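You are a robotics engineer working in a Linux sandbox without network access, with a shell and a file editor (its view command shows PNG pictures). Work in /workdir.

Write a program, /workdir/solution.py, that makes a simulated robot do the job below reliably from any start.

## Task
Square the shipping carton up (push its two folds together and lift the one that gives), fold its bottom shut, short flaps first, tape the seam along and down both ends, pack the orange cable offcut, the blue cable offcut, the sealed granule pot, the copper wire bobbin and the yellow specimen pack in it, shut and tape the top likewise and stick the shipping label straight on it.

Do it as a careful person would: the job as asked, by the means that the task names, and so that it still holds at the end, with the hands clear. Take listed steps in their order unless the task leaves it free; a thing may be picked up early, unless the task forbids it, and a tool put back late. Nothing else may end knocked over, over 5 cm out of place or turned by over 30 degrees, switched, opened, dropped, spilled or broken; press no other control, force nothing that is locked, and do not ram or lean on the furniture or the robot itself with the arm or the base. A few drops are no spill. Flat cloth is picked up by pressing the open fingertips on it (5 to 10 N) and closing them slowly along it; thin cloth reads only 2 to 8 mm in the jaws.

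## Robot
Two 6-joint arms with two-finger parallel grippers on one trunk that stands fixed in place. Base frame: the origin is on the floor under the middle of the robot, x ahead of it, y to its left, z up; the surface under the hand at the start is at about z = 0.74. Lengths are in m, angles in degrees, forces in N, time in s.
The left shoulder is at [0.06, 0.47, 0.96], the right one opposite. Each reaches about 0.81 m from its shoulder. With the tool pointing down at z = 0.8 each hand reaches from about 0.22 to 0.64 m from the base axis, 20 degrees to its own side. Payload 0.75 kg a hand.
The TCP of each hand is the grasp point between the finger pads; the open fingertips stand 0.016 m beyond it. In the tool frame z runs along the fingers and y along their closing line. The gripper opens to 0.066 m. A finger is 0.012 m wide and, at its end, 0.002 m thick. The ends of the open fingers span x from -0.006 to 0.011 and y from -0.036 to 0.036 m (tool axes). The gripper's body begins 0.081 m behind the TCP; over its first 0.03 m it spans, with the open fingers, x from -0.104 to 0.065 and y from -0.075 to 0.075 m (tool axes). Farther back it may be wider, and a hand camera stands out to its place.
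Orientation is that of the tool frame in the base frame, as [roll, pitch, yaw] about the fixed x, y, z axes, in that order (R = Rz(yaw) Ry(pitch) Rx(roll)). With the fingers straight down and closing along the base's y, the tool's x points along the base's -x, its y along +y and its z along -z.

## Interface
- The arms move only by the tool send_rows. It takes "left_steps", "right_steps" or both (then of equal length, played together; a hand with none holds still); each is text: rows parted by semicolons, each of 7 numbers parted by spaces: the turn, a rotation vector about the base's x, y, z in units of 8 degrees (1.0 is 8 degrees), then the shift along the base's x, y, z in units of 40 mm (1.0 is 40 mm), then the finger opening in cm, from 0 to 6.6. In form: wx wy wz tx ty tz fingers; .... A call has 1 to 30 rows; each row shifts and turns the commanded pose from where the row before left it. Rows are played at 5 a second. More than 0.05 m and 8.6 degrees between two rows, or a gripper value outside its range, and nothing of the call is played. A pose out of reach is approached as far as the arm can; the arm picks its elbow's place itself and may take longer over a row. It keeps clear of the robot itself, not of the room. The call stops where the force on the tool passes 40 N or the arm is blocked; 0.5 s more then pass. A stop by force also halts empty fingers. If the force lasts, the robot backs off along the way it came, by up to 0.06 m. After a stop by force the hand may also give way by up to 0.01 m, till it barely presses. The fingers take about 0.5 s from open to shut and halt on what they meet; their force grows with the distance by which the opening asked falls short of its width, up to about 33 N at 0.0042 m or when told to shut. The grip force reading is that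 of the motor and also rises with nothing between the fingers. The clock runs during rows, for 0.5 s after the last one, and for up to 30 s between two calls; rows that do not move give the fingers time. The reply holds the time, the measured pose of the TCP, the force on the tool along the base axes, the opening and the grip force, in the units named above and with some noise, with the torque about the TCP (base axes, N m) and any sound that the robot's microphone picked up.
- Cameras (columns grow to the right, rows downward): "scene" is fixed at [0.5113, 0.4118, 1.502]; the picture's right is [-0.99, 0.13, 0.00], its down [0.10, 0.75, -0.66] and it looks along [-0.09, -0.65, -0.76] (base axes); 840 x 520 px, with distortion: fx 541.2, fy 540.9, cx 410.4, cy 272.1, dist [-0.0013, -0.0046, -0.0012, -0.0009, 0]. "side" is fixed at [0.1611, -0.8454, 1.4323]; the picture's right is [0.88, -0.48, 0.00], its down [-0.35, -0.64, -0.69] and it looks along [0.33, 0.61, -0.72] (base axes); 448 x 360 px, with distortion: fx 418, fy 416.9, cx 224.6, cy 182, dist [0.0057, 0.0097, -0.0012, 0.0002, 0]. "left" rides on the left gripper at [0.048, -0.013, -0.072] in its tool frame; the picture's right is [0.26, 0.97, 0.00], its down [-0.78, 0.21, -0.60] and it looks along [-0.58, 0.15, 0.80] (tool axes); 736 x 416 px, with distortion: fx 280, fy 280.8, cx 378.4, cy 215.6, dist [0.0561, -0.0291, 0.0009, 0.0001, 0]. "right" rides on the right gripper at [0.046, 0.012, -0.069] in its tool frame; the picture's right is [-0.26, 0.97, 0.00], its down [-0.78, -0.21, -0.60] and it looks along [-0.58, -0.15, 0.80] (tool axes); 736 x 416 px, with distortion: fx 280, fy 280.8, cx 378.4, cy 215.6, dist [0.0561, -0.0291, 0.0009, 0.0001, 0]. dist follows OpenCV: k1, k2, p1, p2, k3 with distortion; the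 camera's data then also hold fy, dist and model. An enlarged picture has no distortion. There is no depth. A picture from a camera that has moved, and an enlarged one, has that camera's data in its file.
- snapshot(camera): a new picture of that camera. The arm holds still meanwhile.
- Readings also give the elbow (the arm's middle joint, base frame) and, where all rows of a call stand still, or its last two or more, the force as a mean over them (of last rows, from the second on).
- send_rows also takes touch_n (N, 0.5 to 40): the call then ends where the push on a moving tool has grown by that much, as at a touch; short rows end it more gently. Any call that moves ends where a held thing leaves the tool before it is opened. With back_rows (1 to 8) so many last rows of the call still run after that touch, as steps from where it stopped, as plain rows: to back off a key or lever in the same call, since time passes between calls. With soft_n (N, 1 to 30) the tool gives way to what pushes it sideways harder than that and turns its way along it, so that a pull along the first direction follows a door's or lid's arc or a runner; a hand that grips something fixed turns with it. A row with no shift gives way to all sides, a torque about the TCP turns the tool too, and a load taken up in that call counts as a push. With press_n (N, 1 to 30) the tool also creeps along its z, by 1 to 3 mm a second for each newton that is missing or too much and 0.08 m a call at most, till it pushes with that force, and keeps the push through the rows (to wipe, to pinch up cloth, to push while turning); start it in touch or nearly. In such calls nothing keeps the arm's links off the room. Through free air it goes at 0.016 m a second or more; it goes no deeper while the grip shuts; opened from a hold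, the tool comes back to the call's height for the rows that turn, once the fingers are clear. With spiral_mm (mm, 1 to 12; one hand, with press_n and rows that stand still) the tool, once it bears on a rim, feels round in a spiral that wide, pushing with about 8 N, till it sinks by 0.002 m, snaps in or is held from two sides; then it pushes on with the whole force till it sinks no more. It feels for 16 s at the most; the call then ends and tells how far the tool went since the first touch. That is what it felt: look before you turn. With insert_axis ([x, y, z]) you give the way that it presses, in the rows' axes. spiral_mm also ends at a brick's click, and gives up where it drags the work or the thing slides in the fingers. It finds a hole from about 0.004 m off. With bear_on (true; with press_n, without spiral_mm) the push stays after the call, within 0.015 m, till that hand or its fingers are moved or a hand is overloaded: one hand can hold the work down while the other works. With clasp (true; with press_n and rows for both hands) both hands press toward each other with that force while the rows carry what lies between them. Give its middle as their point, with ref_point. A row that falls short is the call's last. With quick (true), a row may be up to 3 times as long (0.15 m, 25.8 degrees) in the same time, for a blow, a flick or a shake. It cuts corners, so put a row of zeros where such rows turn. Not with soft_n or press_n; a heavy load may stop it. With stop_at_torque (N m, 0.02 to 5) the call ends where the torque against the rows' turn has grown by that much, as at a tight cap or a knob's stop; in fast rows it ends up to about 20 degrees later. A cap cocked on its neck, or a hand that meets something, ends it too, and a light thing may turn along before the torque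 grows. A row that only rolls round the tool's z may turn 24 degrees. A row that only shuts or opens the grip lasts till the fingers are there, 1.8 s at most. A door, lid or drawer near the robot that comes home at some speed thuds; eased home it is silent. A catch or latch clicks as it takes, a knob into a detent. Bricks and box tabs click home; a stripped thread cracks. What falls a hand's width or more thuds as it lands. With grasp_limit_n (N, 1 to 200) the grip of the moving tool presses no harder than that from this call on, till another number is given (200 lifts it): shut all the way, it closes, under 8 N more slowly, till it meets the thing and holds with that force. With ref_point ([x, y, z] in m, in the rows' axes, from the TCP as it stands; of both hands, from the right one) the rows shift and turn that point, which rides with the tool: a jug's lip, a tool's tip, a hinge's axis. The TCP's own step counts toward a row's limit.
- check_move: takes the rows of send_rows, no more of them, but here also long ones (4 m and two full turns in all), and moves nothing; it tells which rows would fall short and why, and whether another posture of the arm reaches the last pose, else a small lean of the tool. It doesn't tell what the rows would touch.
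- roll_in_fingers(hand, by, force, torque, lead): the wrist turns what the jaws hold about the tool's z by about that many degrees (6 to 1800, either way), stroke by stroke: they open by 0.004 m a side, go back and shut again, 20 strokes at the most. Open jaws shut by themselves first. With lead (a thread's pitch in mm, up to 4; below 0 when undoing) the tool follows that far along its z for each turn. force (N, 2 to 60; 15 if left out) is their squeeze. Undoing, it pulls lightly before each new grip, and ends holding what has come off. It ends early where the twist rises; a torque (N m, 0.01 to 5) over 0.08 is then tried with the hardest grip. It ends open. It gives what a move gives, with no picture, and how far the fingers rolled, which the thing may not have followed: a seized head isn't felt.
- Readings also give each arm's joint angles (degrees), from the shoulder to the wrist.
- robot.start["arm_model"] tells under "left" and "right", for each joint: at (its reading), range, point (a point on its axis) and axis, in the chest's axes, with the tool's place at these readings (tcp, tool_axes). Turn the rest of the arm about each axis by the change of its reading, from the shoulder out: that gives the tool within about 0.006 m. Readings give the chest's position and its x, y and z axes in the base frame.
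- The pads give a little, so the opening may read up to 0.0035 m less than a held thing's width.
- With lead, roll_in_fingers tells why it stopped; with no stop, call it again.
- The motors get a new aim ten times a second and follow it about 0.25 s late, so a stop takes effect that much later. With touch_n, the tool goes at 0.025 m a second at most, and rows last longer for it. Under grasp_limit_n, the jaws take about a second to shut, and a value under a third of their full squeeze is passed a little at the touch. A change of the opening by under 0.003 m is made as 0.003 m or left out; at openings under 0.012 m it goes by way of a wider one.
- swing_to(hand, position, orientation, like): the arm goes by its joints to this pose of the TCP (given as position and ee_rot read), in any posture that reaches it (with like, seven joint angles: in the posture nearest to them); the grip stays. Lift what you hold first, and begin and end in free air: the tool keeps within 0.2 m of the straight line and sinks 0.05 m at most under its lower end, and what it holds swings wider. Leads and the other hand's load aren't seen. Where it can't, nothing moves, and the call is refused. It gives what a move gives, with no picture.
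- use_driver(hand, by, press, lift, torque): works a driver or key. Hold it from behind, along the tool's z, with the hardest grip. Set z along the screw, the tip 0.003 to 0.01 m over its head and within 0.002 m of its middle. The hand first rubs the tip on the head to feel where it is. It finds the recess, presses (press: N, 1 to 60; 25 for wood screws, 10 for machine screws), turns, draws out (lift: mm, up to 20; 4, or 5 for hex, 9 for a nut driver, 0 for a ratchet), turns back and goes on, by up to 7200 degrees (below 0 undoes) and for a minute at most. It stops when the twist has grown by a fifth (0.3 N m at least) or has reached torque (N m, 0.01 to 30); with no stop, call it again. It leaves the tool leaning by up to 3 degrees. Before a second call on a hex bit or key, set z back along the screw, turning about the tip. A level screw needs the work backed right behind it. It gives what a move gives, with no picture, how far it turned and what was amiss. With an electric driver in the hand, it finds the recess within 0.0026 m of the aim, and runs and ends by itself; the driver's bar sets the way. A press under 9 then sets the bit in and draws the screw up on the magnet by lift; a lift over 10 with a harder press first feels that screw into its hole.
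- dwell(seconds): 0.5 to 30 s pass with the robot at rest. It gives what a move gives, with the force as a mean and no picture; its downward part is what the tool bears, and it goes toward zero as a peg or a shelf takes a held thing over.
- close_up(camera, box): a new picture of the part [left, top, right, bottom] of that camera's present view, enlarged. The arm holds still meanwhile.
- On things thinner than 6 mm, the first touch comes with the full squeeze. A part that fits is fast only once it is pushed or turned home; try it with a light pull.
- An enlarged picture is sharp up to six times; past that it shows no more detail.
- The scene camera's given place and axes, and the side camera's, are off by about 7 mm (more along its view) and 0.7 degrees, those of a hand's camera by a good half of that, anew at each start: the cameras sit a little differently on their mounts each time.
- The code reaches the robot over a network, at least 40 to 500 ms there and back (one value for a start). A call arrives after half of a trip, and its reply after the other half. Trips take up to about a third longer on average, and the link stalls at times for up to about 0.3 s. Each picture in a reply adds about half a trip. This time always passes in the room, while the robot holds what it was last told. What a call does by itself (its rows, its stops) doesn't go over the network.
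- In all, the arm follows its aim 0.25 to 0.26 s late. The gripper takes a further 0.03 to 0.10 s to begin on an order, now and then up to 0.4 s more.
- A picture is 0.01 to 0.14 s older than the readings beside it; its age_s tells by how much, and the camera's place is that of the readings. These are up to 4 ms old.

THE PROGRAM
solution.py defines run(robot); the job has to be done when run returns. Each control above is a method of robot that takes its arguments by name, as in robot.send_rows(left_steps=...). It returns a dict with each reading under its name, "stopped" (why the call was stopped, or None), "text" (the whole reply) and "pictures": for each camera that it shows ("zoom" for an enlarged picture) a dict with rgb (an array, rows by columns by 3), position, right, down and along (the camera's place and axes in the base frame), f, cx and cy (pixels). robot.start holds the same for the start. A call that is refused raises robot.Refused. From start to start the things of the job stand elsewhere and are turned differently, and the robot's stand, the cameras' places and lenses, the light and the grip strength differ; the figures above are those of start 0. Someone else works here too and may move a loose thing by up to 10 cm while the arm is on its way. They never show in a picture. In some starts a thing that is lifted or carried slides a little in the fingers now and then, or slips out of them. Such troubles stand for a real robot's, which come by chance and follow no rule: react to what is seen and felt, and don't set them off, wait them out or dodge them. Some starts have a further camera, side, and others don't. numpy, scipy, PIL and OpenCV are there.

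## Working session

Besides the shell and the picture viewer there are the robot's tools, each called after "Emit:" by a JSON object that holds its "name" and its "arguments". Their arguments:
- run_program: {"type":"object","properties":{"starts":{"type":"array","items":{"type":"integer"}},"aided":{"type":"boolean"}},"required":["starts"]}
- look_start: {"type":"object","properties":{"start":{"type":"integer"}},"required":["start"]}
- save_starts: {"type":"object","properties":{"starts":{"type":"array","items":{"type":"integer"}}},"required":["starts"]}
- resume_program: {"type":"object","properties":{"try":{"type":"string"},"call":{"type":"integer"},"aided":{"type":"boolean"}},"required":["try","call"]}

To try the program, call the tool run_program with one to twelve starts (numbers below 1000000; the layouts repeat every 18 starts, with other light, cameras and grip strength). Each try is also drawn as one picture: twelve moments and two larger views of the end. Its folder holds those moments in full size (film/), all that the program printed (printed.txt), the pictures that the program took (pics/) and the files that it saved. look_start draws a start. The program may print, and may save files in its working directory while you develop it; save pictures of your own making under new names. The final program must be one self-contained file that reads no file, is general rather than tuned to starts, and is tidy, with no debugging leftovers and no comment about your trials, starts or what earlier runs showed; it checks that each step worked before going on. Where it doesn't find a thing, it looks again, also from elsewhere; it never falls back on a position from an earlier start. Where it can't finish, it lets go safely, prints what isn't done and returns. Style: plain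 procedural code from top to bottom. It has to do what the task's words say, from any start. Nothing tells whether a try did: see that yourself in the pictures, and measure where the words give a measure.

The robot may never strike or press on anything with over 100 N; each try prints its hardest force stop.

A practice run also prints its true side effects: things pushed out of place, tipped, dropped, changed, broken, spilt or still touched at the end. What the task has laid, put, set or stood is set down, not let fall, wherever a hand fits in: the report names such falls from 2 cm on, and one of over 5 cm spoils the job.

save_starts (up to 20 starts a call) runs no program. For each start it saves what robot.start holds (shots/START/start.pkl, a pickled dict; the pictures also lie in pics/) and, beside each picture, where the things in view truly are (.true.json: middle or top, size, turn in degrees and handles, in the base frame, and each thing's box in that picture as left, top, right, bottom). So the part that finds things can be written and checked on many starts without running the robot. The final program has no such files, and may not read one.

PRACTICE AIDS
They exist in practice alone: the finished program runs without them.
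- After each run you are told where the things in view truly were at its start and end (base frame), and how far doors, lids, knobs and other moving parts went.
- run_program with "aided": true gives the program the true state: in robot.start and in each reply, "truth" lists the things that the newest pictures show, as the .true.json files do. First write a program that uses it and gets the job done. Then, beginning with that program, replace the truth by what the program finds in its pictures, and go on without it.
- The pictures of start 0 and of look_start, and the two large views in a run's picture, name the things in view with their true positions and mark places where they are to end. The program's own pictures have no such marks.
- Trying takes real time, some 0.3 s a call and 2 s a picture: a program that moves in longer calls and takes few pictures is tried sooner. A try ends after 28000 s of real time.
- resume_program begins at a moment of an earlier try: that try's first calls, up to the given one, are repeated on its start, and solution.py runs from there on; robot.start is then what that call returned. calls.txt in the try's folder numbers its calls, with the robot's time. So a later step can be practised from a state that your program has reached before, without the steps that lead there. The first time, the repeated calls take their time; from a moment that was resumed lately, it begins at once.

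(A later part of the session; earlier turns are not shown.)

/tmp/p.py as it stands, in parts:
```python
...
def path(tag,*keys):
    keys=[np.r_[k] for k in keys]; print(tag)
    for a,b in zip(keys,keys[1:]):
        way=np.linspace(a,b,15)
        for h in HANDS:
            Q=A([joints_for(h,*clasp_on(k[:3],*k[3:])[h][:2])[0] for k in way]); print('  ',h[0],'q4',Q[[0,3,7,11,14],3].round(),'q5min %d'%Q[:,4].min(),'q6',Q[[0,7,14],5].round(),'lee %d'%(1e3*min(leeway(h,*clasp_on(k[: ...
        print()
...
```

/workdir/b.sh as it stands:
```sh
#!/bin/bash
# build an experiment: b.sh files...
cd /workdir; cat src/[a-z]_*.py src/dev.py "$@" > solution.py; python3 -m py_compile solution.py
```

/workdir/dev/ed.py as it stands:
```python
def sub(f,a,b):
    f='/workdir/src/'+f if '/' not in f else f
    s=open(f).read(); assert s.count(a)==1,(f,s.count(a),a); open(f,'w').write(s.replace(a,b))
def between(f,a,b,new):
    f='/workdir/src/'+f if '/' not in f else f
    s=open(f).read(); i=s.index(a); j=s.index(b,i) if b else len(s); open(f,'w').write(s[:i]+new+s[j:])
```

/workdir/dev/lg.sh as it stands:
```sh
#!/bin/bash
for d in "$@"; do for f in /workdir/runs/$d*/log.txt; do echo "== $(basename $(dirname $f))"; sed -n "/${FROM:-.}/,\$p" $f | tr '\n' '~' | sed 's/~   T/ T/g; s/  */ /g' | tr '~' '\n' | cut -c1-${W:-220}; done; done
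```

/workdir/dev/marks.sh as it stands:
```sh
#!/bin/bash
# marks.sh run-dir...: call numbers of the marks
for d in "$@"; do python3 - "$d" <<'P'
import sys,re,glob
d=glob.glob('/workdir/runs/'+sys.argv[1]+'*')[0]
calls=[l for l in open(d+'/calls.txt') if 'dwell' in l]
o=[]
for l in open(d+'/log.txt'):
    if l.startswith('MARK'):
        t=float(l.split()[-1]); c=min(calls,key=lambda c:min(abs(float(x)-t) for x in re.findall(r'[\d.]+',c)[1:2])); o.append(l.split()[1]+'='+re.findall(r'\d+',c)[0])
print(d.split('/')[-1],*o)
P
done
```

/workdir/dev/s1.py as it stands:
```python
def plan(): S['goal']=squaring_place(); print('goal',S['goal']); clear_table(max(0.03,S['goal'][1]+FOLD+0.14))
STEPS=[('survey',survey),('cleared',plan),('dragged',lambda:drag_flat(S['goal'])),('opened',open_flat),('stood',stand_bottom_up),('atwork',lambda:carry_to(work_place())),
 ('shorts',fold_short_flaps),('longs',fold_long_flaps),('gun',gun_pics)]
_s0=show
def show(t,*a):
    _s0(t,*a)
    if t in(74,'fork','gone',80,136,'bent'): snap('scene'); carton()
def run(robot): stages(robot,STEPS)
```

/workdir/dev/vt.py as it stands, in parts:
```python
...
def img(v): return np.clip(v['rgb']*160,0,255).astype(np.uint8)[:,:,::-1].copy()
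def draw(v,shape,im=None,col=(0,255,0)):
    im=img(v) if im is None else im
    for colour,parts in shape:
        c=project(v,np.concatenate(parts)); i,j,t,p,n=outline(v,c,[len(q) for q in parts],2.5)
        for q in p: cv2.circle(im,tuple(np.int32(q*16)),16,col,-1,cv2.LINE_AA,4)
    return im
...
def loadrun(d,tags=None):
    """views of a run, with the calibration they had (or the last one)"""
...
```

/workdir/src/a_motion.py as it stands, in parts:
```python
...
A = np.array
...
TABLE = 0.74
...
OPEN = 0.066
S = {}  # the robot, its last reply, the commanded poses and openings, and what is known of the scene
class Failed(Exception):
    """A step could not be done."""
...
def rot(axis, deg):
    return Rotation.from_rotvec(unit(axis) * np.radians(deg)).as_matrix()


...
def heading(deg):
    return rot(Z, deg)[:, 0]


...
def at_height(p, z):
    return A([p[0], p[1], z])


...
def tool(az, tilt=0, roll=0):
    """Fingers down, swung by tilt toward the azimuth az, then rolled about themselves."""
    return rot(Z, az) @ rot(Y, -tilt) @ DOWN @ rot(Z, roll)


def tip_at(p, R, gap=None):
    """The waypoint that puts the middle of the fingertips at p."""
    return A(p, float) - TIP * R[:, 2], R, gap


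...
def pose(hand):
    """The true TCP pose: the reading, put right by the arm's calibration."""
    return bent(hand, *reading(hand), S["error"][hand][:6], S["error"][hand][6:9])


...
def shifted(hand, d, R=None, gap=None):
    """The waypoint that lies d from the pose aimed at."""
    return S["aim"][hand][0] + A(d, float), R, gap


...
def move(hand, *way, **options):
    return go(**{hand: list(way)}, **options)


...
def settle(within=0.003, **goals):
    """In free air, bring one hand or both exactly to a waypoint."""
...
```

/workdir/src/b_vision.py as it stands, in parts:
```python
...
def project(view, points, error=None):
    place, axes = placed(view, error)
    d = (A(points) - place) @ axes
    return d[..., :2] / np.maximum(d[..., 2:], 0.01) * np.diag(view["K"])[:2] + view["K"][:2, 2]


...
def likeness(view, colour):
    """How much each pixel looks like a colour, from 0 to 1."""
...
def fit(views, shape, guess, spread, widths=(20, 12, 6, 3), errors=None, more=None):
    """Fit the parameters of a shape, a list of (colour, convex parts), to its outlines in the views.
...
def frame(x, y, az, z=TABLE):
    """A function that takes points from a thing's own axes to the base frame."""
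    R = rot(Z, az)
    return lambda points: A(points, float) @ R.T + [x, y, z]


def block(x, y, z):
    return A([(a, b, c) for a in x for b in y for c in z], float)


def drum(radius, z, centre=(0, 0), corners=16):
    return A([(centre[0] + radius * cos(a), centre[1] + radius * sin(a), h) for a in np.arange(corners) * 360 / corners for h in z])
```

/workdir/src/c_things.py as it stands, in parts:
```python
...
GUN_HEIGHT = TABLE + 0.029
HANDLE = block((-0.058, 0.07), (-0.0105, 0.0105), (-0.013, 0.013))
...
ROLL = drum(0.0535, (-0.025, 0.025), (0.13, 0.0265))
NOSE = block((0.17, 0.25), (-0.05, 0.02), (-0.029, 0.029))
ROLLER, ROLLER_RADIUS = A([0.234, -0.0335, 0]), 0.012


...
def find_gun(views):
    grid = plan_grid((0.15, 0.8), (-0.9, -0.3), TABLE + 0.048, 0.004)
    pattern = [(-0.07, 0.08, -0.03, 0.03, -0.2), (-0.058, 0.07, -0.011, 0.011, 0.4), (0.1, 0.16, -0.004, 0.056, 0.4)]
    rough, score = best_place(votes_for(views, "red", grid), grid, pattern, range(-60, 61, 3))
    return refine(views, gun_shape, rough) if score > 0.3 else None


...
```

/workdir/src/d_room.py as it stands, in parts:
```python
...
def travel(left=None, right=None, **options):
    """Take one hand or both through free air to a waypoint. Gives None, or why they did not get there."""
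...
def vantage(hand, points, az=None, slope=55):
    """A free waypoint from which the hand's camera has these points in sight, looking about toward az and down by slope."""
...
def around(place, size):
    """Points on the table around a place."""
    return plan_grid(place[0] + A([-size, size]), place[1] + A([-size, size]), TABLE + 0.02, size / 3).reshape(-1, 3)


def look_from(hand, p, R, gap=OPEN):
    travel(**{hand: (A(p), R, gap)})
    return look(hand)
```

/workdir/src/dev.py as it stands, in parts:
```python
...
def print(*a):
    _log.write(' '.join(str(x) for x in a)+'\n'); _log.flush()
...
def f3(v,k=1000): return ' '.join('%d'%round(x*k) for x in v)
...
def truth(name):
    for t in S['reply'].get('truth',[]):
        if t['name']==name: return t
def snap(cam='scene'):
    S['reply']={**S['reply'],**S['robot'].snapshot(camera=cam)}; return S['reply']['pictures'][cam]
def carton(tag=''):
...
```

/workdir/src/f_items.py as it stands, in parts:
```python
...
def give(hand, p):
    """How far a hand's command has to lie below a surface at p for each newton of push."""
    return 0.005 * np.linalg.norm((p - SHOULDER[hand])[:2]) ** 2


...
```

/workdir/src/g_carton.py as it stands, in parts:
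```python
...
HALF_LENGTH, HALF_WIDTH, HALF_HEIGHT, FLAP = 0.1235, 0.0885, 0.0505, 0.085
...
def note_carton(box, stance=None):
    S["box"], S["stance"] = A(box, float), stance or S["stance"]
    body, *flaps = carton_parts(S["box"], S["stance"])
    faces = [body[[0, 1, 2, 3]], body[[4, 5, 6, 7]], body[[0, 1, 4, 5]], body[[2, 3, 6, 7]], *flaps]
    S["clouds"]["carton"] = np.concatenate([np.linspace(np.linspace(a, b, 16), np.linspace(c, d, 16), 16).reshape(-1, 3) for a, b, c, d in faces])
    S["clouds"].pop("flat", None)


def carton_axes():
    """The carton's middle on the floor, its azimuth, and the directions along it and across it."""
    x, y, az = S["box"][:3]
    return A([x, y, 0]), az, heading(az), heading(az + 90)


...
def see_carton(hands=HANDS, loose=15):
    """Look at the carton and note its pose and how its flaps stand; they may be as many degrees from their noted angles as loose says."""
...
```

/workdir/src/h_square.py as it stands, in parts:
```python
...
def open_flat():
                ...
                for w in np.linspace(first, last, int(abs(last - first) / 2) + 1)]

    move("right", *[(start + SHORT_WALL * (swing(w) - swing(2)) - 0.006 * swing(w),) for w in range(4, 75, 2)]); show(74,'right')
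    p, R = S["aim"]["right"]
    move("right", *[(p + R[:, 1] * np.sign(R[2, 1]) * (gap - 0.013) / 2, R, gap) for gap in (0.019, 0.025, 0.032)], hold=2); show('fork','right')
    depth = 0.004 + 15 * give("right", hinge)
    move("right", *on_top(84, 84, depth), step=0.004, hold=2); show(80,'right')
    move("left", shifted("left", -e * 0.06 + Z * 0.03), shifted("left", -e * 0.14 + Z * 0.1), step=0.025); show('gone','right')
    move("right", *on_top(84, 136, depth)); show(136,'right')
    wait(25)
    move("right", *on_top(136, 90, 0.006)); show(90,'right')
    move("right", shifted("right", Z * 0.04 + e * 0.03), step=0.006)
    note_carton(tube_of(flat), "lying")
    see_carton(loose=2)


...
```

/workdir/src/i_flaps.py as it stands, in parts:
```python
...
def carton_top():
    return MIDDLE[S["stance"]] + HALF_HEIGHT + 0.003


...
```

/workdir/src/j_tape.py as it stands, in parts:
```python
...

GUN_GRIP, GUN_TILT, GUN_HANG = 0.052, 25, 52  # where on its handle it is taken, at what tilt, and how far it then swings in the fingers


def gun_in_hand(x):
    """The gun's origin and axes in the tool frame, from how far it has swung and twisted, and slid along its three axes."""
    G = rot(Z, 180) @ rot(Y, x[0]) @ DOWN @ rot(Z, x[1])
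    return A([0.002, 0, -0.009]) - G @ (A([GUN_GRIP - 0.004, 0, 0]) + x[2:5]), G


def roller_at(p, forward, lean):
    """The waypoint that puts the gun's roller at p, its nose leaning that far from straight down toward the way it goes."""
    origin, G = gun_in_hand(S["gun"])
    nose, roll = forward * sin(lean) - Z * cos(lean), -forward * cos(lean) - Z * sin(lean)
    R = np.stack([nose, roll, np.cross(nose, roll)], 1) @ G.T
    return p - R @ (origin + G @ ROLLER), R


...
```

View /tmp/a.png

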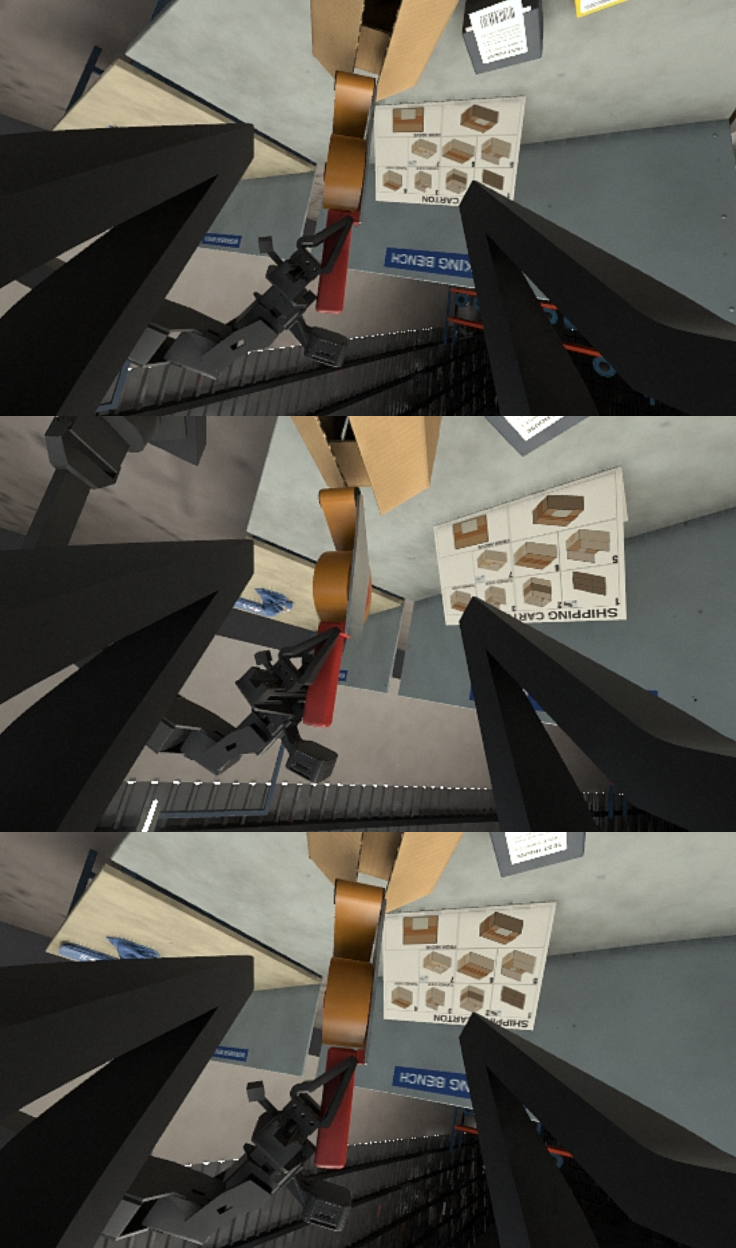

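```bash
cd /workdir; cat > dev/t_gun.py <<'E'
exec(open('dev/vt.py').read())
V=[v for v in loadrun(sys.argv[1],['gun'])]
S['reply']=V[-1]['reply']
def shape(x):
    (p,R),(o,G)=pose('right'),gun_in_hand(x)
    W=lambda c:p+(o+c@G.T)@R.T
    return [('red',[W(HANDLE)]),('tape',[W(ROLL),W(BAND)])]
BAND=np.concatenate([drum(0.012,(-0.025,0.025),ROLLER[:2]),block((0.12,),(-0.026,),(-0.025,0.025))])
ims=[]
for vs in [[v] for v in V]+[V]:
    x,sd,ag=fit(vs,shape,[52,0,0,0,0],[8,1.5,0.006,0.003,0.006],(30,20,12,8,5,3))
    (p,R),(o,G)=pose('right'),gun_in_hand(x)
    print(x[:2],x[2:]*1e3,ag.ravel(),'roller',(p+R@(o+G@ROLLER))*1e3)
    if len(vs)==1: ims.append(draw(vs[0],shape(x))[:,200:500])
x=A([51,-1,-.004,-.006,.001]);(o,G)=gun_in_hand(x);print('true',(p+R@(o+G@ROLLER))*1e3)
cv2.imwrite('/tmp/a.png',cv2.resize(np.hstack(ims),None,fx=1.5,fy=1.5))
E
python3 dev/t_gun.py 061
```

```text
[49.86  0.06] [-3.33  0.01 -0.09] [50 97] roller [ 400.48 -197.86 1018.35]
[50.35  0.23] [-3.44 -0.39  2.62] [43 95] roller [ 404.18 -195.45 1017.76]
[49.88 -0.07] [-1.76  0.15  0.45] [ 45 110] roller [ 400.62 -196.96 1019.95]
[49.85  0.74] [-6.82 -2.99  0.41] [ 60  98  51  92  58 108] roller [ 404.28 -201.42 1014.37]
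true [ 405.65 -196.15 1017.79]
```

View /tmp/a.png

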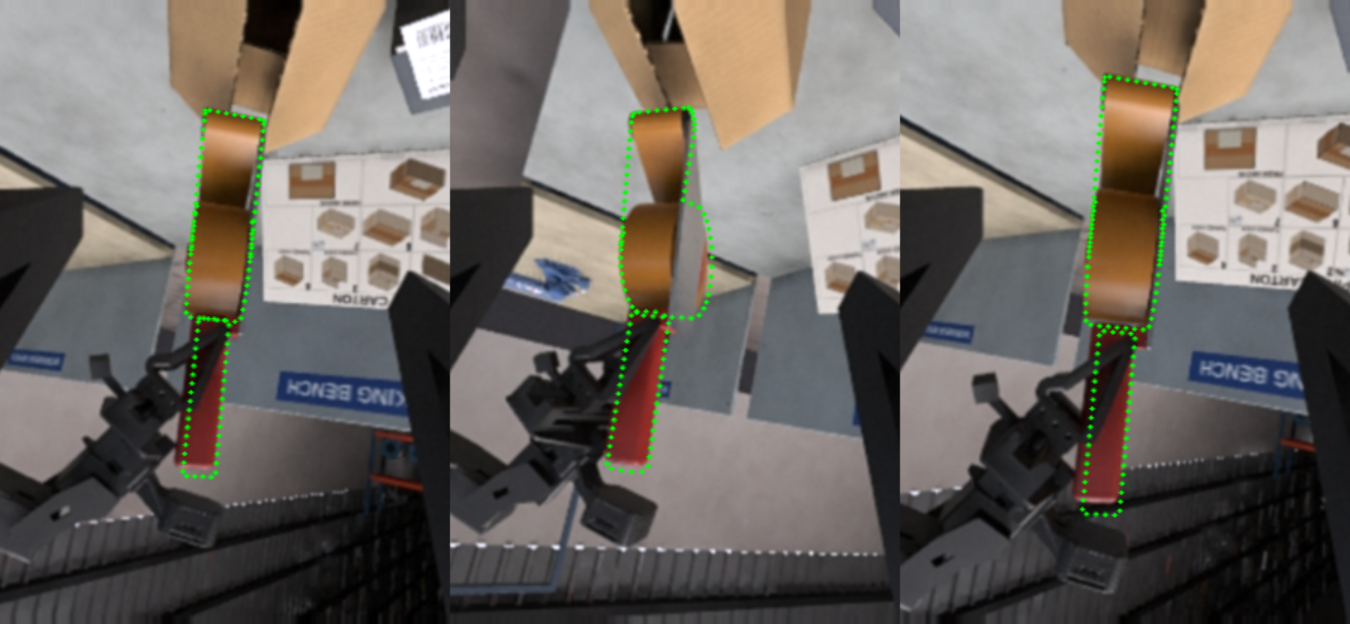

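```bash
cd /workdir; cat > /tmp/t.py <<'E'
exec(open('dev/vt.py').read())
V=loadrun('061'); v=[v for v in V if '221_' in v['file']][0]; t=v['truth']['red tape gun']; print(t)
x=find_gun([v]); print(x)
g=np.stack(np.meshgrid(np.arange(-0.08,0.28,0.0004),np.arange(0.1,-0.08,-0.0004)),-1); P=frame(*x,GUN_HEIGHT+0.027)(np.concatenate([g,g[...,:1]*0],-1))
im=cv2.remap(img(v),np.float32(project(v,P)),None,cv2.INTER_CUBIC)
px=lambda a,b:(int((a+0.08)/0.0004),int((0.1-b)/0.0004))
cv2.circle(im,px(*ROLLER[:2]),30,(0,255,0),1); cv2.rectangle(im,px(0.17,-0.05),px(0.25,0.02),(255,0,0),1)
cv2.imwrite('/tmp/a.png',im)
E
python3 /tmp/t.py
```

```text
{'name': 'red tape gun', 'centre': [0.529, -0.717, 0.769], 'size': [0.307, 0.125, 0.058], 'yaw': 21.0, 'tilt': 0, 'foot_top_z': [0.74, 0.798], 'handles': [[0.447, -0.766, 0.769]]}
[ 0.44 -0.77 20.68]
```

View /tmp/a.png

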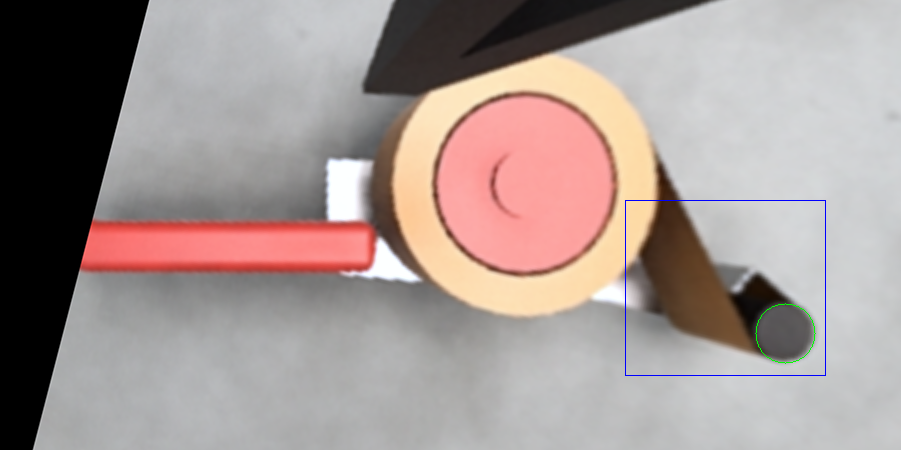

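```bash
cd /workdir; python3 - <<'E'
import sys; sys.path.insert(0,'dev')
from ed import *
sub('c_things.py','ROLLER, ROLLER_RADIUS = A([0.234, -0.0335, 0]), 0.012','''ROLLER, ROLLER_RADIUS = A([0.234, -0.0335, 0]), 0.012
BAND = np.concatenate([drum(ROLLER_RADIUS, (-0.025, 0.025), ROLLER[:2]), block((0.183,), (0.03,), (-0.025, 0.025))])  # the tape from the roll to the roller''')
s=open('src/j_tape.py').read()
s+='''

def see_gun():
    """Hold the gun over the seam and measure, looking along the seam, how it hangs in the fingers."""
    centre, az, e, _ = carton_axes()
    travel(right=roller_at(at_height(centre, carton_top() + 0.1) + e * 0.03, -e, 0))

    def shape(x):
        (p, R), (origin, G) = pose("right"), gun_in_hand(x)
        return [("tape", [p + (origin + part @ G.T) @ R.T for part in (ROLL, BAND)])]

    for turn, slope in ((0, 15), (15, 30), (-15, 25)):
        view = look_from("left", *vantage("left", np.concatenate(shape(S["gun"])[0][1]), az + turn, slope))
        x, _, agree = fit([view], shape, S["gun"], (8, 0.7, 0.006, 0.002, 0.004), (30, 20, 12, 8, 5, 3))
        if agree[0, 0] > max(15, 0.4 * agree[0, 1]):
            S["gun"] = x
            return
    raise Failed("the tape gun was not seen in the hand")


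def tape_seam():
    """Run the tape up the far end, along the seam and down the near end, while the left hand holds the flaps and the carton."""
    centre, az, e, n = carton_axes()
    top, wall = at_height(centre, carton_top()), HALF_LENGTH + ROLLER_RADIUS

    def roller(along, up, lean, press=0):
        """A waypoint for the roller; press is in newtons, downward."""
        p = top + e * along + Z * up
        return roller_at(p - Z * press * 1.3 * give("right", p), -e, lean)

    def roll(*points, step=0.004):
        move("right", *(roller(*point) for point in points), step=step, turn=3, hold=1)
        where(points[-1])

    def hold_down(along, R, gap):
        p = top + e * along
        travel(left=tip_at(p + Z * 0.075, R, gap))
        move("left", tip_at(p - Z * (0.002 + 12 * give("left", p)), R), step=0.006, hold=1); show('hold','left')

    travel(right=roller(wall + 0.025, -0.04, FIRST_LEAN))
    settle(right=roller(wall + 0.025, -0.04, FIRST_LEAN))
    hold_down(-0.07, tool(az, 48), OPEN); mark2('held')
    roll((wall - 0.01, -0.045, FIRST_LEAN), step=0.003)
    roll((wall - 0.01, 0.02, FIRST_LEAN))
    roll((wall, 0.045, 50), (0.115, 0.045, 0), step=0.008)
    roll((0.112, ROLLER_RADIUS, 0, 14))
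    roll((0.04, ROLLER_RADIUS, 0, 14))
    move("left", shifted("left", Z * 0.07), shifted("left", Z * 0.1 + n * 0.16))
    roll((-0.04, ROLLER_RADIUS, 0, 14), (-0.118, ROLLER_RADIUS, -5, 14))
    roll((-0.125, 0.03, -10), (-wall - 0.012, 0.015, LAST_LEAN), step=0.008)
    hold_down(0, tool(-90, 48), 0); mark2('turned')
    roll((-wall - 0.012, -0.012, LAST_LEAN))
    roll((-wall + 0.01, -0.012, LAST_LEAN), step=0.003)
    roll((-wall + 0.01, -0.06, LAST_LEAN)); mark2('walled')
    roll((-wall + 0.004, -0.06, -30))
    roll((-wall - 0.05, -0.01, -30), (-wall - 0.05, 0.08, -15), step=0.008)
    move("left", shifted("left", Z * 0.07), shifted("left", Z * 0.1 + n * 0.16))
    note_carton(np.r_[S["box"][:4], 90, 90, 90, 90])
'''
s=s.replace('in the fingers\n','in the fingers\nFIRST_LEAN, LAST_LEAN = 62, -68  # of the gun on the two end walls\n',1)
open('src/j_tape.py','w').write(s)
E
cat > dev/gun2.py <<'E'
def true_gun():
    for cam in('side','left','scene','right'):
        if truth('red tape gun') is None: snap(cam)
    t=truth('red tape gun'); p,R=pose('right'); R=R@rot(Z,180)
    h=R.T@(A(t['handles'][0])-p); d=R.T@(A(t['centre'])-A(t['handles'][0]))
    a=np.degrees(np.arctan2(d[2],-d[0])); s=np.degrees(np.arcsin(d[1]/np.linalg.norm(d)))-10.3
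    o,G=gun_in_hand(A([a,s,0,0,0])); return np.r_[a,s,G.T@(o-rot(Z,180)@h)]
WHERE=True
def where(cmd):
    c,a,e,n=carton_axes(); Q=rot(Z,a); p,R=pose('right'); h,G=gun_in_hand(S['gun']); top=at_height(c,carton_top())
    txt='  cmd %d %d %d | est %s F %s'%(cmd[0]*1e3,cmd[1]*1e3,cmd[2],f3((p+R@(h+G@ROLLER)-top)@Q),f3(A(S['reply']['right_contact_force'])@Q,1))
    if WHERE and 'truth' in S['robot'].start:
        x=true_gun(); h,G=gun_in_hand(x); t=truth('shipping carton')
        if t is None: snap('scene'); t=truth('shipping carton')
        a=t['yaw']; Q=rot(Z,a); tc=A(t['centre']); tc=tc+Q[:,1]*0.0865*np.sign((c-tc)@Q[:,1]); u=R@G[:,0]
        txt+=' | true %s phi %d a %d tw %d box %s %d'%(f3((p+R@(h+G@ROLLER)-at_height(tc,top[2]))@Q),np.degrees(np.arctan2(-u@heading(a),-u[2])),x[0],x[1],f3(tc[:2]),a)
    print(txt)
def mark2(t): pass
def tape_pics():
    c,a,e,n=carton_axes(); top=at_height(c,carton_top()); S['tag']='tape'
    look_from('left',*vantage('left',around(top-e*0.1,0.06)+Z*(top[2]-TABLE-0.04),a,35)); look_from('right',*vantage('right',around(top+e*0.1,0.06)+Z*(top[2]-TABLE-0.04),a+180,35))
E
python3 - <<'E'
s=open('/workdir/dev/s1.py').read()
s=s.replace("('gun',gun_pics)]","('gun',take_gun),('seen',lambda:(see_gun(),print(S['gun']))),('taped',tape_seam),('back',put_gun_back),('pics',lambda:(see_carton(),tape_pics())),('upright',stand_upright)]").replace("if t in(74,'fork','gone',80,136,'bent')","if t in(136,'bent')")
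open('/workdir/dev/s1.py','w').write(s)
E
sed -i 's/on_top(84, 136, depth)/on_top(84, 133, depth)/; s/on_top(136, 90, 0.006)/on_top(133, 90, 0.006)/' src/h_square.py; ./b.sh dev/gun2.py dev/s1.py
```

```text
(no output)
```

Emit:
{"name": "resume_program", "arguments": {"try": "061_start25", "call": 203, "aided": true}}

```text
start 25: the program ran to its end; ended at 460 s after 8 calls; force stops 0; side effects: ship gun is still touched; picture: runs/062_start25/film.png
truly, at the start (base frame, m): shipping carton middle [0.439, -0.29, 0.742], turned -89.0 degrees; orange cable offcut middle [0.369, 0.113, 0.754], turned -89.0 degrees; shipping carton inside top [0.395, -0.291, 0.828], turned -89.0 degrees; blue cable offcut middle [0.449, -0.012, 0.752], turned -10.0 degrees; sealed granule pot middle [0.495, 0.064, 0.76], turned 109.0 degrees; copper wire bobbin middle [0.409, -0.092, 0.758], turned 73.0 degrees; yellow specimen pack middle [0.644, 0.076, 0.754], turned 4.0 degrees; shipping label middle [0.599, -0.072, 0.815], turned -92.0 degrees; spindle tube middle [0.55, 0.7, 0.788], turned -90.0 degrees; drum stave middle [0.511, 0.783, 0.792], turned 180.0 degrees; shipping carton left bottom flap middle [0.349, -0.256, 0.749], turned to 0.0 degrees (shut 90.0, open 0.0); drum stave middle [0.553, 0.783, 0.792], turned 180.0 degrees; shipping carton front bottom flap middle [0.345, -0.291, 0.742], turned to 0.0 degrees (shut 90.0, open 0.0); shipping carton left wall middle [0.439, -0.255, 0.749], turned to 2.0 degrees (shut 90.0, open 0.0); drum stave middle [0.595, 0.783, 0.792], turned 180.0 degrees; shipping carton left top flap middle [0.529, -0.254, 0.749], turned to 0.0 degrees (shut 90.0, open 0.0)
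truly, at the end (base frame, m): shipping carton middle [0.325, -0.223, 0.876], turned -45.0 degrees; orange cable offcut middle [0.41, 0.289, 0.754], turned 1.0 degrees; shipping carton inside top [0.387, -0.162, 0.921], turned -45.0 degrees; blue cable offcut middle [0.425, 0.161, 0.752], turned 50.0 degrees; sealed granule pot middle [0.374, 0.208, 0.76], turned 106.0 degrees; copper wire bobbin middle [0.553, 0.284, 0.758], turned 73.0 degrees; yellow specimen pack middle [0.644, 0.076, 0.754], turned 4.0 degrees; shipping label middle [0.599, -0.072, 0.815], turned -92.0 degrees; red tape gun middle [0.447, -0.225, 1.161], turned -158.0 degrees; shipping carton back bottom flap middle [0.427, -0.128, 0.954], turned to 52.3 degrees (shut 90.0, open 0.0); shipping carton front bottom flap middle [0.35, -0.199, 0.953], turned to 52.4 degrees (shut 90.0, open 0.0); shipping carton right bottom flap middle [0.444, -0.219, 0.924], turned to 88.4 degrees (shut 90.0, open 0.0); shipping carton left bottom flap middle [0.332, -0.108, 0.924], turned to 88.4 degrees (shut 90.0, open 0.0); shipping carton right wall middle [0.474, -0.25, 0.876], turned to 88.7 degrees (shut 90.0, open 0.0); shipping carton back wall middle [0.451, -0.104, 0.876], turned to 91.3 degrees (shut 90.0, open 0.0); shipping carton left wall middle [0.303, -0.077, 0.876], turned to 88.7 degrees (shut 90.0, open 0.0)
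truly, parts that move: shipping carton left bottom flap turns from 90 (shut) to 0 (open) degrees: 0 at the start, -28.7 to 144 on the way, 88.4 at the end; shipping carton front bottom flap turns from 90 (shut) to 0 (open) degrees: 0 at the start, 0 to 90.3 on the way, 52.4 at the end; shipping carton left wall turns from 90 (shut) to 0 (open) degrees: 2 at the start, 2 to 135 on the way, 88.7 at the end; shipping carton left top flap turns from 90 (shut) to 0 (open) degrees: 0 at the start, 0 to 0 on the way, -0 at the end; shipping carton back bottom flap turns from 90 (shut) to 0 (open) degrees: 0 at the start, 0 to 90.3 on the way, 52.3 at the end; shipping carton back wall turns from 90 (shut) to 0 (open) degrees: 178 at the start, 45 to 178 on the way, 91.3 at the end; shipping carton back top flap turns from 90 (shut) to 0 (open) degrees: 0 at the start, 0 to 2.3 on the way, 0.6 at the end; shipping carton front top flap turns from 90 (shut) to 0 (open) degrees: 0 at the start, -0.6 to 1.1 on the way, 1.1 at the end
```

```bash
cd /workdir; dev/lg.sh 062; sed -i 's/if agree\[0, 0\] > max(15, 0.4 \* agree\[0, 1\]):/if agree[0, 0] > max(15, 0.4 * agree[0, 1]):/' src/j_tape.py; cat > dev/t_gun.py <<'E'
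exec(open('dev/vt.py').read())
V=[v for v in loadrun(sys.argv[1]) if v['camera']=='left' and 'gun' in v['extra']][:3]
def shape(x):
    (p,R),(o,G)=pose('right'),gun_in_hand(x)
    W=lambda c:p+(o+c@G.T)@R.T
    return [('tape',[W(ROLL),W(BAND)])]
ims=[]
for v in V:
    S['reply']=v['reply']
    x,sd,ag=fit([v],shape,[52,0,0,0,0],(8, 0.7, 0.006, 0.002, 0.004),(30,20,12,8,5,3))
    (p,R),(o,G)=pose('right'),gun_in_hand(x)
    print(x[:2],x[2:]*1e3,ag.ravel(),'roller',(p+R@(o+G@ROLLER))*1e3)
    ims.append(np.vstack([draw(v,shape(x))[:300,200:500],np.uint8(likeness(v,'tape')*255)[:300,200:500,None].repeat(3,2)]))
cv2.imwrite('/tmp/a.png',cv2.resize(np.hstack(ims),None,fx=1.2,fy=1.2))
E
python3 dev/t_gun.py 062
```

```text
== 062_start25
resumed 061_start25 0.0004 gun
FAILED seen the tape gun was not seen in the hand
[51.24 -0.01] [-2.27  0.01  0.43] [36 96] roller [ 405.94 -187.53 1022.98]
[50.3  -0.04] [-2.51  0.16  1.3 ] [26 80] roller [ 403.86 -189.39 1022.43]
[51.34 -0.  ] [-2.43 -0.14  1.53] [23 71] roller [ 406.47 -187.15 1022.39]
```

View /tmp/a.png

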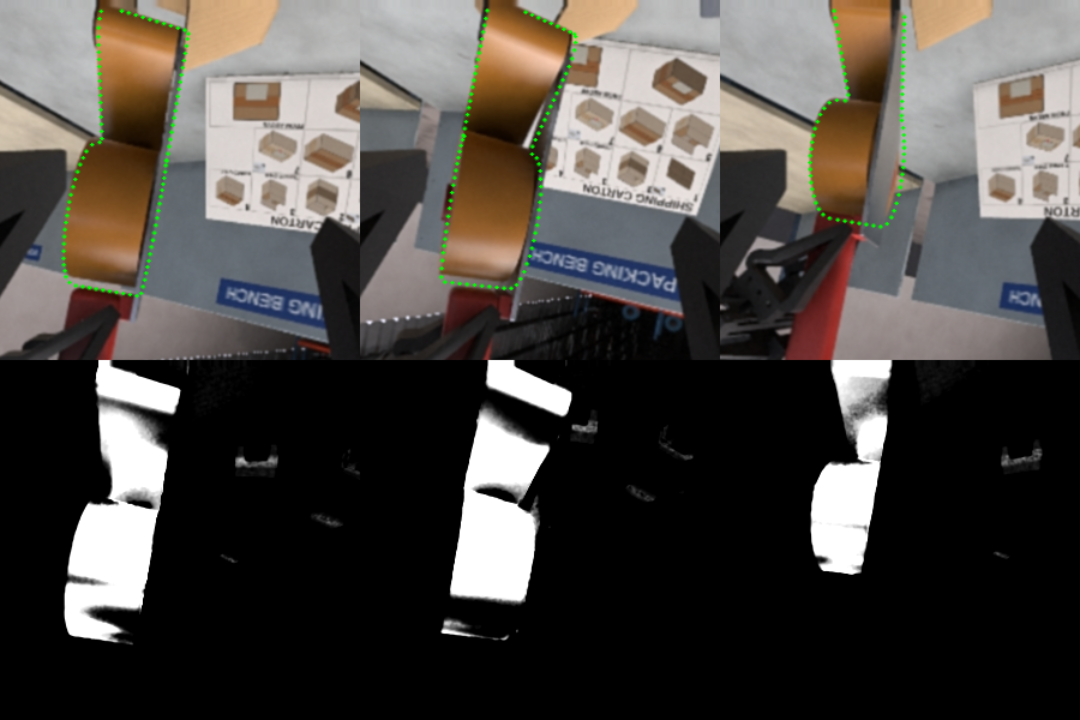

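```bash
cd /workdir; python3 - <<'E'
import sys; sys.path.insert(0,'dev')
from ed import *
sub('j_tape.py','''vantage("left", np.concatenate(shape(S["gun"])[0][1]), az + turn, slope))''','''vantage("left", whole, az + turn, slope))''')
sub('j_tape.py','''    for turn, slope in ((0, 15), (15, 30), (-15, 25)):''','''    whole = pose("right")[0] + S["load"]["right"] @ pose("right")[1].T
    for turn, slope in ((0, 15), (15, 30), (-15, 25)):''')
sub('j_tape.py','max(15, 0.4 * agree[0, 1])','max(14, 0.25 * agree[0, 1])')
E
./b.sh dev/gun2.py dev/s1.py
```

```text
(no output)
```

Emit:
{"name": "resume_program", "arguments": {"try": "061_start25", "call": 203, "aided": true}}

```text
start 25: the program ran to its end; ended at 639 s after 81 calls; force stops 0; side effects: ship carton is still touched; picture: runs/063_start25/film.png
truly, at the start (base frame, m): shipping carton middle [0.439, -0.29, 0.742], turned -89.0 degrees; orange cable offcut middle [0.369, 0.113, 0.754], turned -89.0 degrees; shipping carton inside top [0.395, -0.291, 0.828], turned -89.0 degrees; blue cable offcut middle [0.449, -0.012, 0.752], turned -10.0 degrees; sealed granule pot middle [0.495, 0.064, 0.76], turned 109.0 degrees; copper wire bobbin middle [0.409, -0.092, 0.758], turned 73.0 degrees; yellow specimen pack middle [0.644, 0.076, 0.754], turned 4.0 degrees; shipping label middle [0.599, -0.072, 0.815], turned -92.0 degrees; spindle tube middle [0.55, 0.7, 0.788], turned -90.0 degrees; drum stave middle [0.511, 0.783, 0.792], turned 180.0 degrees; shipping carton left bottom flap middle [0.349, -0.256, 0.749], turned to 0.0 degrees (shut 90.0, open 0.0); drum stave middle [0.553, 0.783, 0.792], turned 180.0 degrees; shipping carton front bottom flap middle [0.345, -0.291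, 0.742], turned to 0.0 degrees (shut 90.0, open 0.0); shipping carton left wall middle [0.439, -0.255, 0.749], turned to 2.0 degrees (shut 90.0, open 0.0); drum stave middle [0.595, 0.783, 0.792], turned 180.0 degrees; shipping carton left top flap middle [0.529, -0.254, 0.749], turned to 0.0 degrees (shut 90.0, open 0.0)
truly, at the end (base frame, m): shipping carton middle [0.176, -0.239, 0.841], turned -89.0 degrees; orange cable offcut middle [0.41, 0.289, 0.754], turned 1.0 degrees; shipping carton inside top [0.246, -0.237, 0.909], turned -89.0 degrees; blue cable offcut middle [0.425, 0.161, 0.752], turned 50.0 degrees; sealed granule pot middle [0.374, 0.208, 0.76], turned 106.0 degrees; copper wire bobbin middle [0.553, 0.284, 0.758], turned 73.0 degrees; yellow specimen pack middle [0.644, 0.076, 0.754], turned 4.0 degrees; shipping label middle [0.599, -0.072, 0.815], turned -92.0 degrees; shipping carton right bottom flap middle [0.248, -0.318, 0.912], turned to 89.9 degrees (shut 90.0, open 0.0); shipping carton right wall middle [0.262, -0.361, 0.867], turned to 88.7 degrees (shut 90.0, open 0.0); shipping carton back bottom flap middle [0.287, -0.24, 0.927], turned to 90.0 degrees (shut 90.0, open 0.0); shipping carton left wall middle [0.257, -0.117, 0.865], turned to 88.7 degrees (shut 90.0, open 0.0); shipping carton left bottom flap middle [0.243, -0.16, 0.91], turned to 89.9 degrees (shut 90.0, open 0.0); shipping carton front bottom flap middle [0.203, -0.238, 0.902], turned to 90.2 degrees (shut 90.0, open 0.0); shipping carton back wall middle [0.342, -0.239, 0.891], turned to 91.3 degrees (shut 90.0, open 0.0); shipping carton right top flap middle [0.288, -0.361, 0.781], turned to -0.2 degrees (shut 90.0, open 0.0)
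truly, parts that move: shipping carton left bottom flap turns from 90 (shut) to 0 (open) degrees: 0 at the start, 0 to 90.1 on the way, 89.9 at the end; shipping carton front bottom flap turns from 90 (shut) to 0 (open) degrees: 0 at the start, 0 to 90.3 on the way, 90.2 at the end; shipping carton left wall turns from 90 (shut) to 0 (open) degrees: 2 at the start, 2 to 88.7 on the way, 88.7 at the end; shipping carton left top flap turns from 90 (shut) to 0 (open) degrees: 0 at the start, 0 to 0.4 on the way, 0.4 at the end; shipping carton back bottom flap turns from 90 (shut) to 0 (open) degrees: 52.3 at the start, 52.3 to 90.3 on the way, 90 at the end; shipping carton right bottom flap turns from 90 (shut) to 0 (open) degrees: 88.4 at the start, 88.4 to 90 on the way, 89.9 at the end; shipping carton right wall turns from 90 (shut) to 0 (open) degrees: 88.7 at the start, 88.7 to 88.7 on the way, 88.7 at the end; shipping carton back wall turns from 90 (shut) to 0 (open) degrees: 91.3 at the start, 91.3 to 91.3 on the way, 91.3 at the end
```

```bash
cd /workdir; dev/lg.sh 063; dev/marks.sh 063
```

```text
== 063_start25
resumed 061_start25 0.0004 gun
[50.1671 -0.0336 -0.002 0.0001 -0.0002]
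MARK seen t= 456.4
 hold l(334 -120 933) e(-3 -4 30) F(0 -3 17)
 cmd 125 -45 62 | est 132 -1 -46 F 20 10 -7 | true 138 1 -46 phi 61 a 50 tw 0 box 382 -161 -45
 cmd 125 20 62 | est 129 1 20 F -2 0 -10 | true 132 0 20 phi 62 a 50 tw 0 box 386 -162 -45
 cmd 115 45 0 | est 121 2 50 F 6 12 2 | true 128 2 48 phi 0 a 51 tw 0 box 386 -162 -45
 
 rip
 cmd 112 12 0 | est 118 4 14 F 6 8 10 | true 124 2 11 phi 0 a 50 tw 0 box 386 -162 -45
 
 rip, rip, rip
 cmd 40 12 0 | est 49 3 14 F 3 9 8 | true 54 1 12 phi 0 a 50 tw 0 box 386 -162 -45
 
 rip, rip, rip, rip
 
 rip, rip
 cmd -118 12 -5 | est -113 1 11 F 4 -8 -4 | true -95 6 10 phi -5 a 50 tw 0 box 375 -158 -45
 
 rip
 cmd -147 15 -68 | est -147 2 24 F 14 -10 -7 | true -136 -1 25 phi -68 a 49 tw -1 box 387 -162 -45
 hold l(385 -172 933) e(0 -6 35) F(7 -8 21)
 cmd -147 -12 -68 | est -146 1 -2 F -3 1 -1 | true -137 3 -1 phi -68 a 50 tw -1 box 386 -163 -45
 
 rip
 cmd -125 -12 -68 | est -134 2 -6 F -21 10 -5 | true -135 -1 -18 phi -62 a 49 tw -5 box 386 -163 -45
 
 rip
 cmd -125 -60 -68 | est -131 -1 -54 F -4 -3 -1 | true -135 -8 -69 phi -61 a 47 tw -7 box 386 -163 -45
 cmd -131 -60 -30 | est -173 -6 -51 F -30 6 2 | true -184 -10 -55 phi -21 a 51 tw -6 box 391 -158 -45
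 
 snap
 cmd -185 80 -15 | est -183 2 87 F -2 3 -6 | true -194 3 86 phi -10 a 51 tw -6 box 389 -161 -45
MARK taped t= 546.4
 STOP right: row 8 (row 8: the arm is stretched; short by 0.005 m and 1.0 degrees)
MARK back t= 566.8
 BOX bottom up 387 -164 -46 2 90 91 91 88 agree 0.76 T C(327 -223 876) yaw-45 W=89 bb=90 fb=90 lb=90 rb=90
MARK pics t= 583.0
 BOX bottom up 338 -232 -88 -4 90 91 91 89 agree 0.72 T C(257 -238 871) yaw-88 W=89 bb=90 fb=90 lb=90 rb=90
FAILED upright the carton was not found
063_start25 seen=207 taped=232 back=239 pics=248
```

View /workdir/runs/063_start25/film.png

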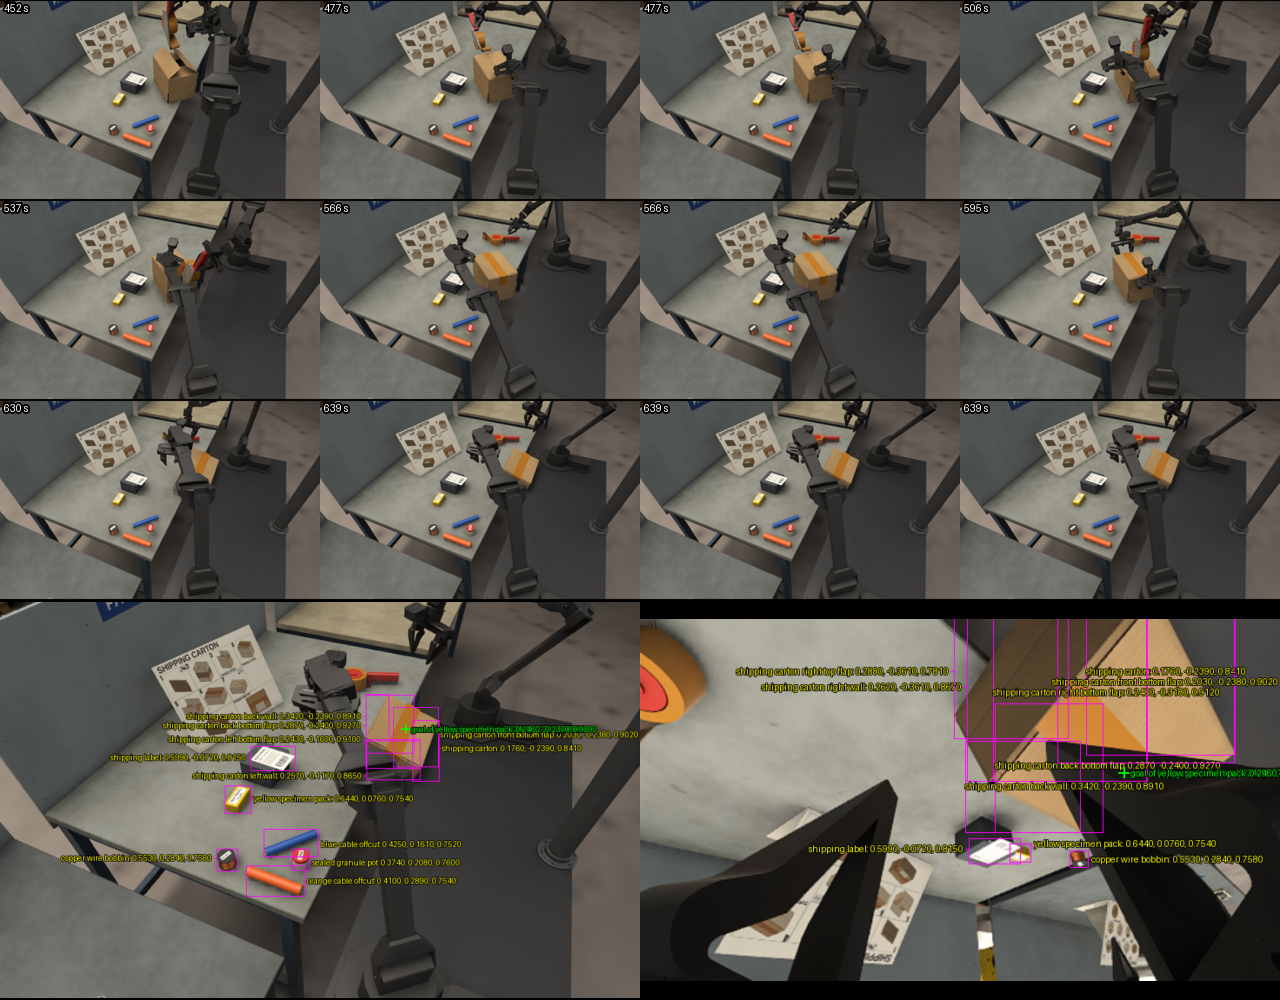

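```bash
cd /workdir; cat > dev/pp.py <<'E'
import sys; exec(open('dev/vt.py').read())
V=[v for v in loadrun(sys.argv[1]) if sys.argv[2] in v['tag']]
print([os.path.basename(v['file']) for v in V])
cv2.imwrite('/tmp/a.png',np.hstack([cv2.imread(v['file'])[::-1,::-1][100:,100:650] for v in V[:2]]))
E
python3 dev/pp.py 063 tape; grep -n -i "tape" runs/063_start25/printed.txt | head -3
```

```text
['290_left.png', '292_right.png', '295_left.png', '297_left.png']
```

View /tmp/a.png

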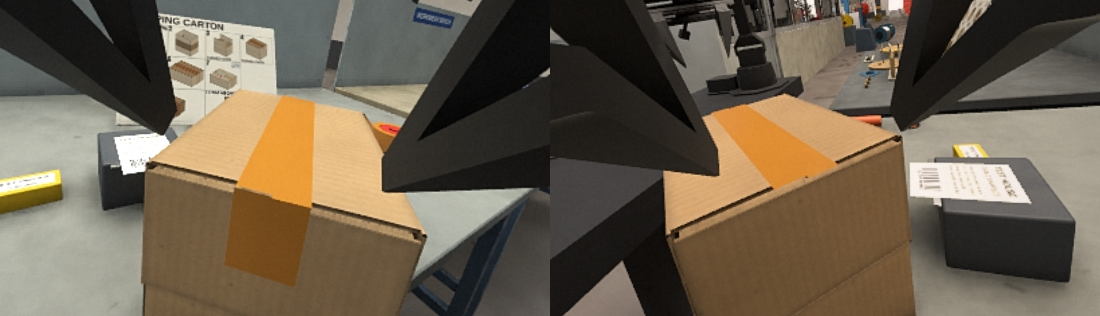

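```bash
cd /workdir; for r in runs/03[3-9]* runs/04[0-3]*; do f=$r/log.txt; [ -f $f ] || f=$r/printed.txt; if grep -q "^wall 0.1\|^up 0.1\|first" $f; then echo "== $r"; grep -v "^ *$" $f | head -14 | cut -c1-170; fi; done 2>/dev/null | head -70; ls dev/e3[0-4].py; cat dev/e31.py
```

```text
== runs/037_start14
resumed 035_start14 0.0005 outside
tilt 0.15 -0.05 66
      roller s=149 n=-2 h=-48 phi=65 lean=1 skew=-0 a=49 | box 350 -154 -43 | e -3 -1 -9 F -15 -8 -3 M 1 -46 -16 gap 21.8
wall 0.134 -0.05 68
      roller s=137 n=-6 h=-55 phi=68 lean=2 skew=-0 a=48 | box 350 -154 -43 | e 1 -3 -19 F 12 6 -6 M -2 -30 27 gap 21.8
wall 0.13 -0.05 68
      roller s=136 n=-5 h=-60 phi=68 lean=2 skew=-1 a=48 | box 350 -154 -43 | e 5 -5 -26 F 19 9 -6 M -3 -32 29 gap 21.8
wall 0.126 -0.05 68
      roller s=136 n=-5 h=-62 phi=68 lean=2 skew=1 a=47 | box 348 -154 -44 | e 7 -7 -26 F 21 9 -8 M -2 -40 28 gap 21.8
wall 0.123 -0.05 68
      roller s=136 n=-5 h=-61 phi=68 lean=2 skew=1 a=47 | box 348 -154 -44 | e 9 -7 -25 F 21 9 -8 M -2 -38 30 gap 21.8
wall 0.12 -0.05 68
      roller s=136 n=-6 h=-63 phi=67 lean=2 skew=1 a=46 | box 347 -154 -44 | e 10 -8 -24 F 22 8 -8 M 1 -45 23 gap 22.0
MARK pressed t= 556.2
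== runs/038_start14
resumed 035_start14 0.0005 outside
tilt 0.15 -0.04 72
      roller s=148 n=0 h=-36 phi=72 lean=1 skew=-0 a=49 | box 350 -154 -43 | e -4 1 -9 F -10 -5 -2 M 1 -39 1 gap 21.8
    ~ rip
wall 0.125 -0.04 74
      roller s=135 n=-1 h=-52 phi=74 lean=2 skew=1 a=47 | box 347 -154 -44 | e 7 -6 -26 F 22 9 -9 M 2 -35 30 gap 21.8
    ~ rip, rip
up 0.125 0.025 74
      roller s=127 n=1 h=8 phi=75 lean=2 skew=2 a=47 | box 347 -154 -44 | e -1 1 -33 F 1 1 -8 M -1 -40 -16 gap 21.8
clear 0.135 0.05 55
      roller s=142 n=3 h=41 phi=56 lean=3 skew=2 a=47 | box 347 -154 -44 | e 4 4 -31 F 7 5 -6 M 13 -16 -5 gap 21.8
over 0.115 0.05 0
      roller s=116 n=3 h=62 phi=1 lean=3 skew=1 a=48 | box 347 -154 -44 | e 4 8 -16 F 5 8 -1 M -11 20 10 gap 21.8
MARK over t= 573.6
dev/e30.py
dev/e31.py
dev/e32.py
dev/e33.py
dev/e34.py
def run(robot):
    init(robot); rng=np.random.default_rng(1)
    for l,r in(((A([0.3,0.15,1.05]),tool(-50,20)),(A([0.42,-0.45,1.05]),tool(0,10))),((A([0.33,-0.05,1.05]),tool(-55,48)),(A([0.55,-0.5,1.05]),tool(20,50,90))),((A([0.35,0.3,0.95]),tool(-20,0)),(A([0.3,-0.25,1.05]),tool(40,40)))):
        fly(left=(*l,0.066),right=(*r,0.066)); E={h:[] for h in HANDS}
        for k in range(10):
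            go(**{h:[(p+rng.uniform(-0.025,0.025,3)*(1 if k<6 else 0.3),Rotation.from_rotvec(rng.normal(0,0.07 if k<6 else 0.0,3)).as_matrix()@R)] for h,(p,R) in(('left',l),('right',r))},step=0.008 if k%2 else 0.03,turn=2 if k%2 else 7)
            for h in HANDS: E[h].append([*((pose(h)[0]-S['aim'][h][0])*1000),*turn_between(S['aim'][h][1],pose(h)[1])])
        for h in HANDS: print(h[0],np.round(np.mean(E[h],0),1),np.round(np.std(E[h],0),1))
    fly(left=(A([0.35,0.3,0.79]),tool(-20,0),0)); show('a','left'); why=move('left',shifted('left',-Z*0.06),step=0.004,touch_n=5); print(why); show('touch','left')
    for dz in(-0.005,-0.005,-0.005,-0.005,0.01,0.01,0.01): move('left',shifted('left',Z*dz),step=0.004); show(dz,'left')
```

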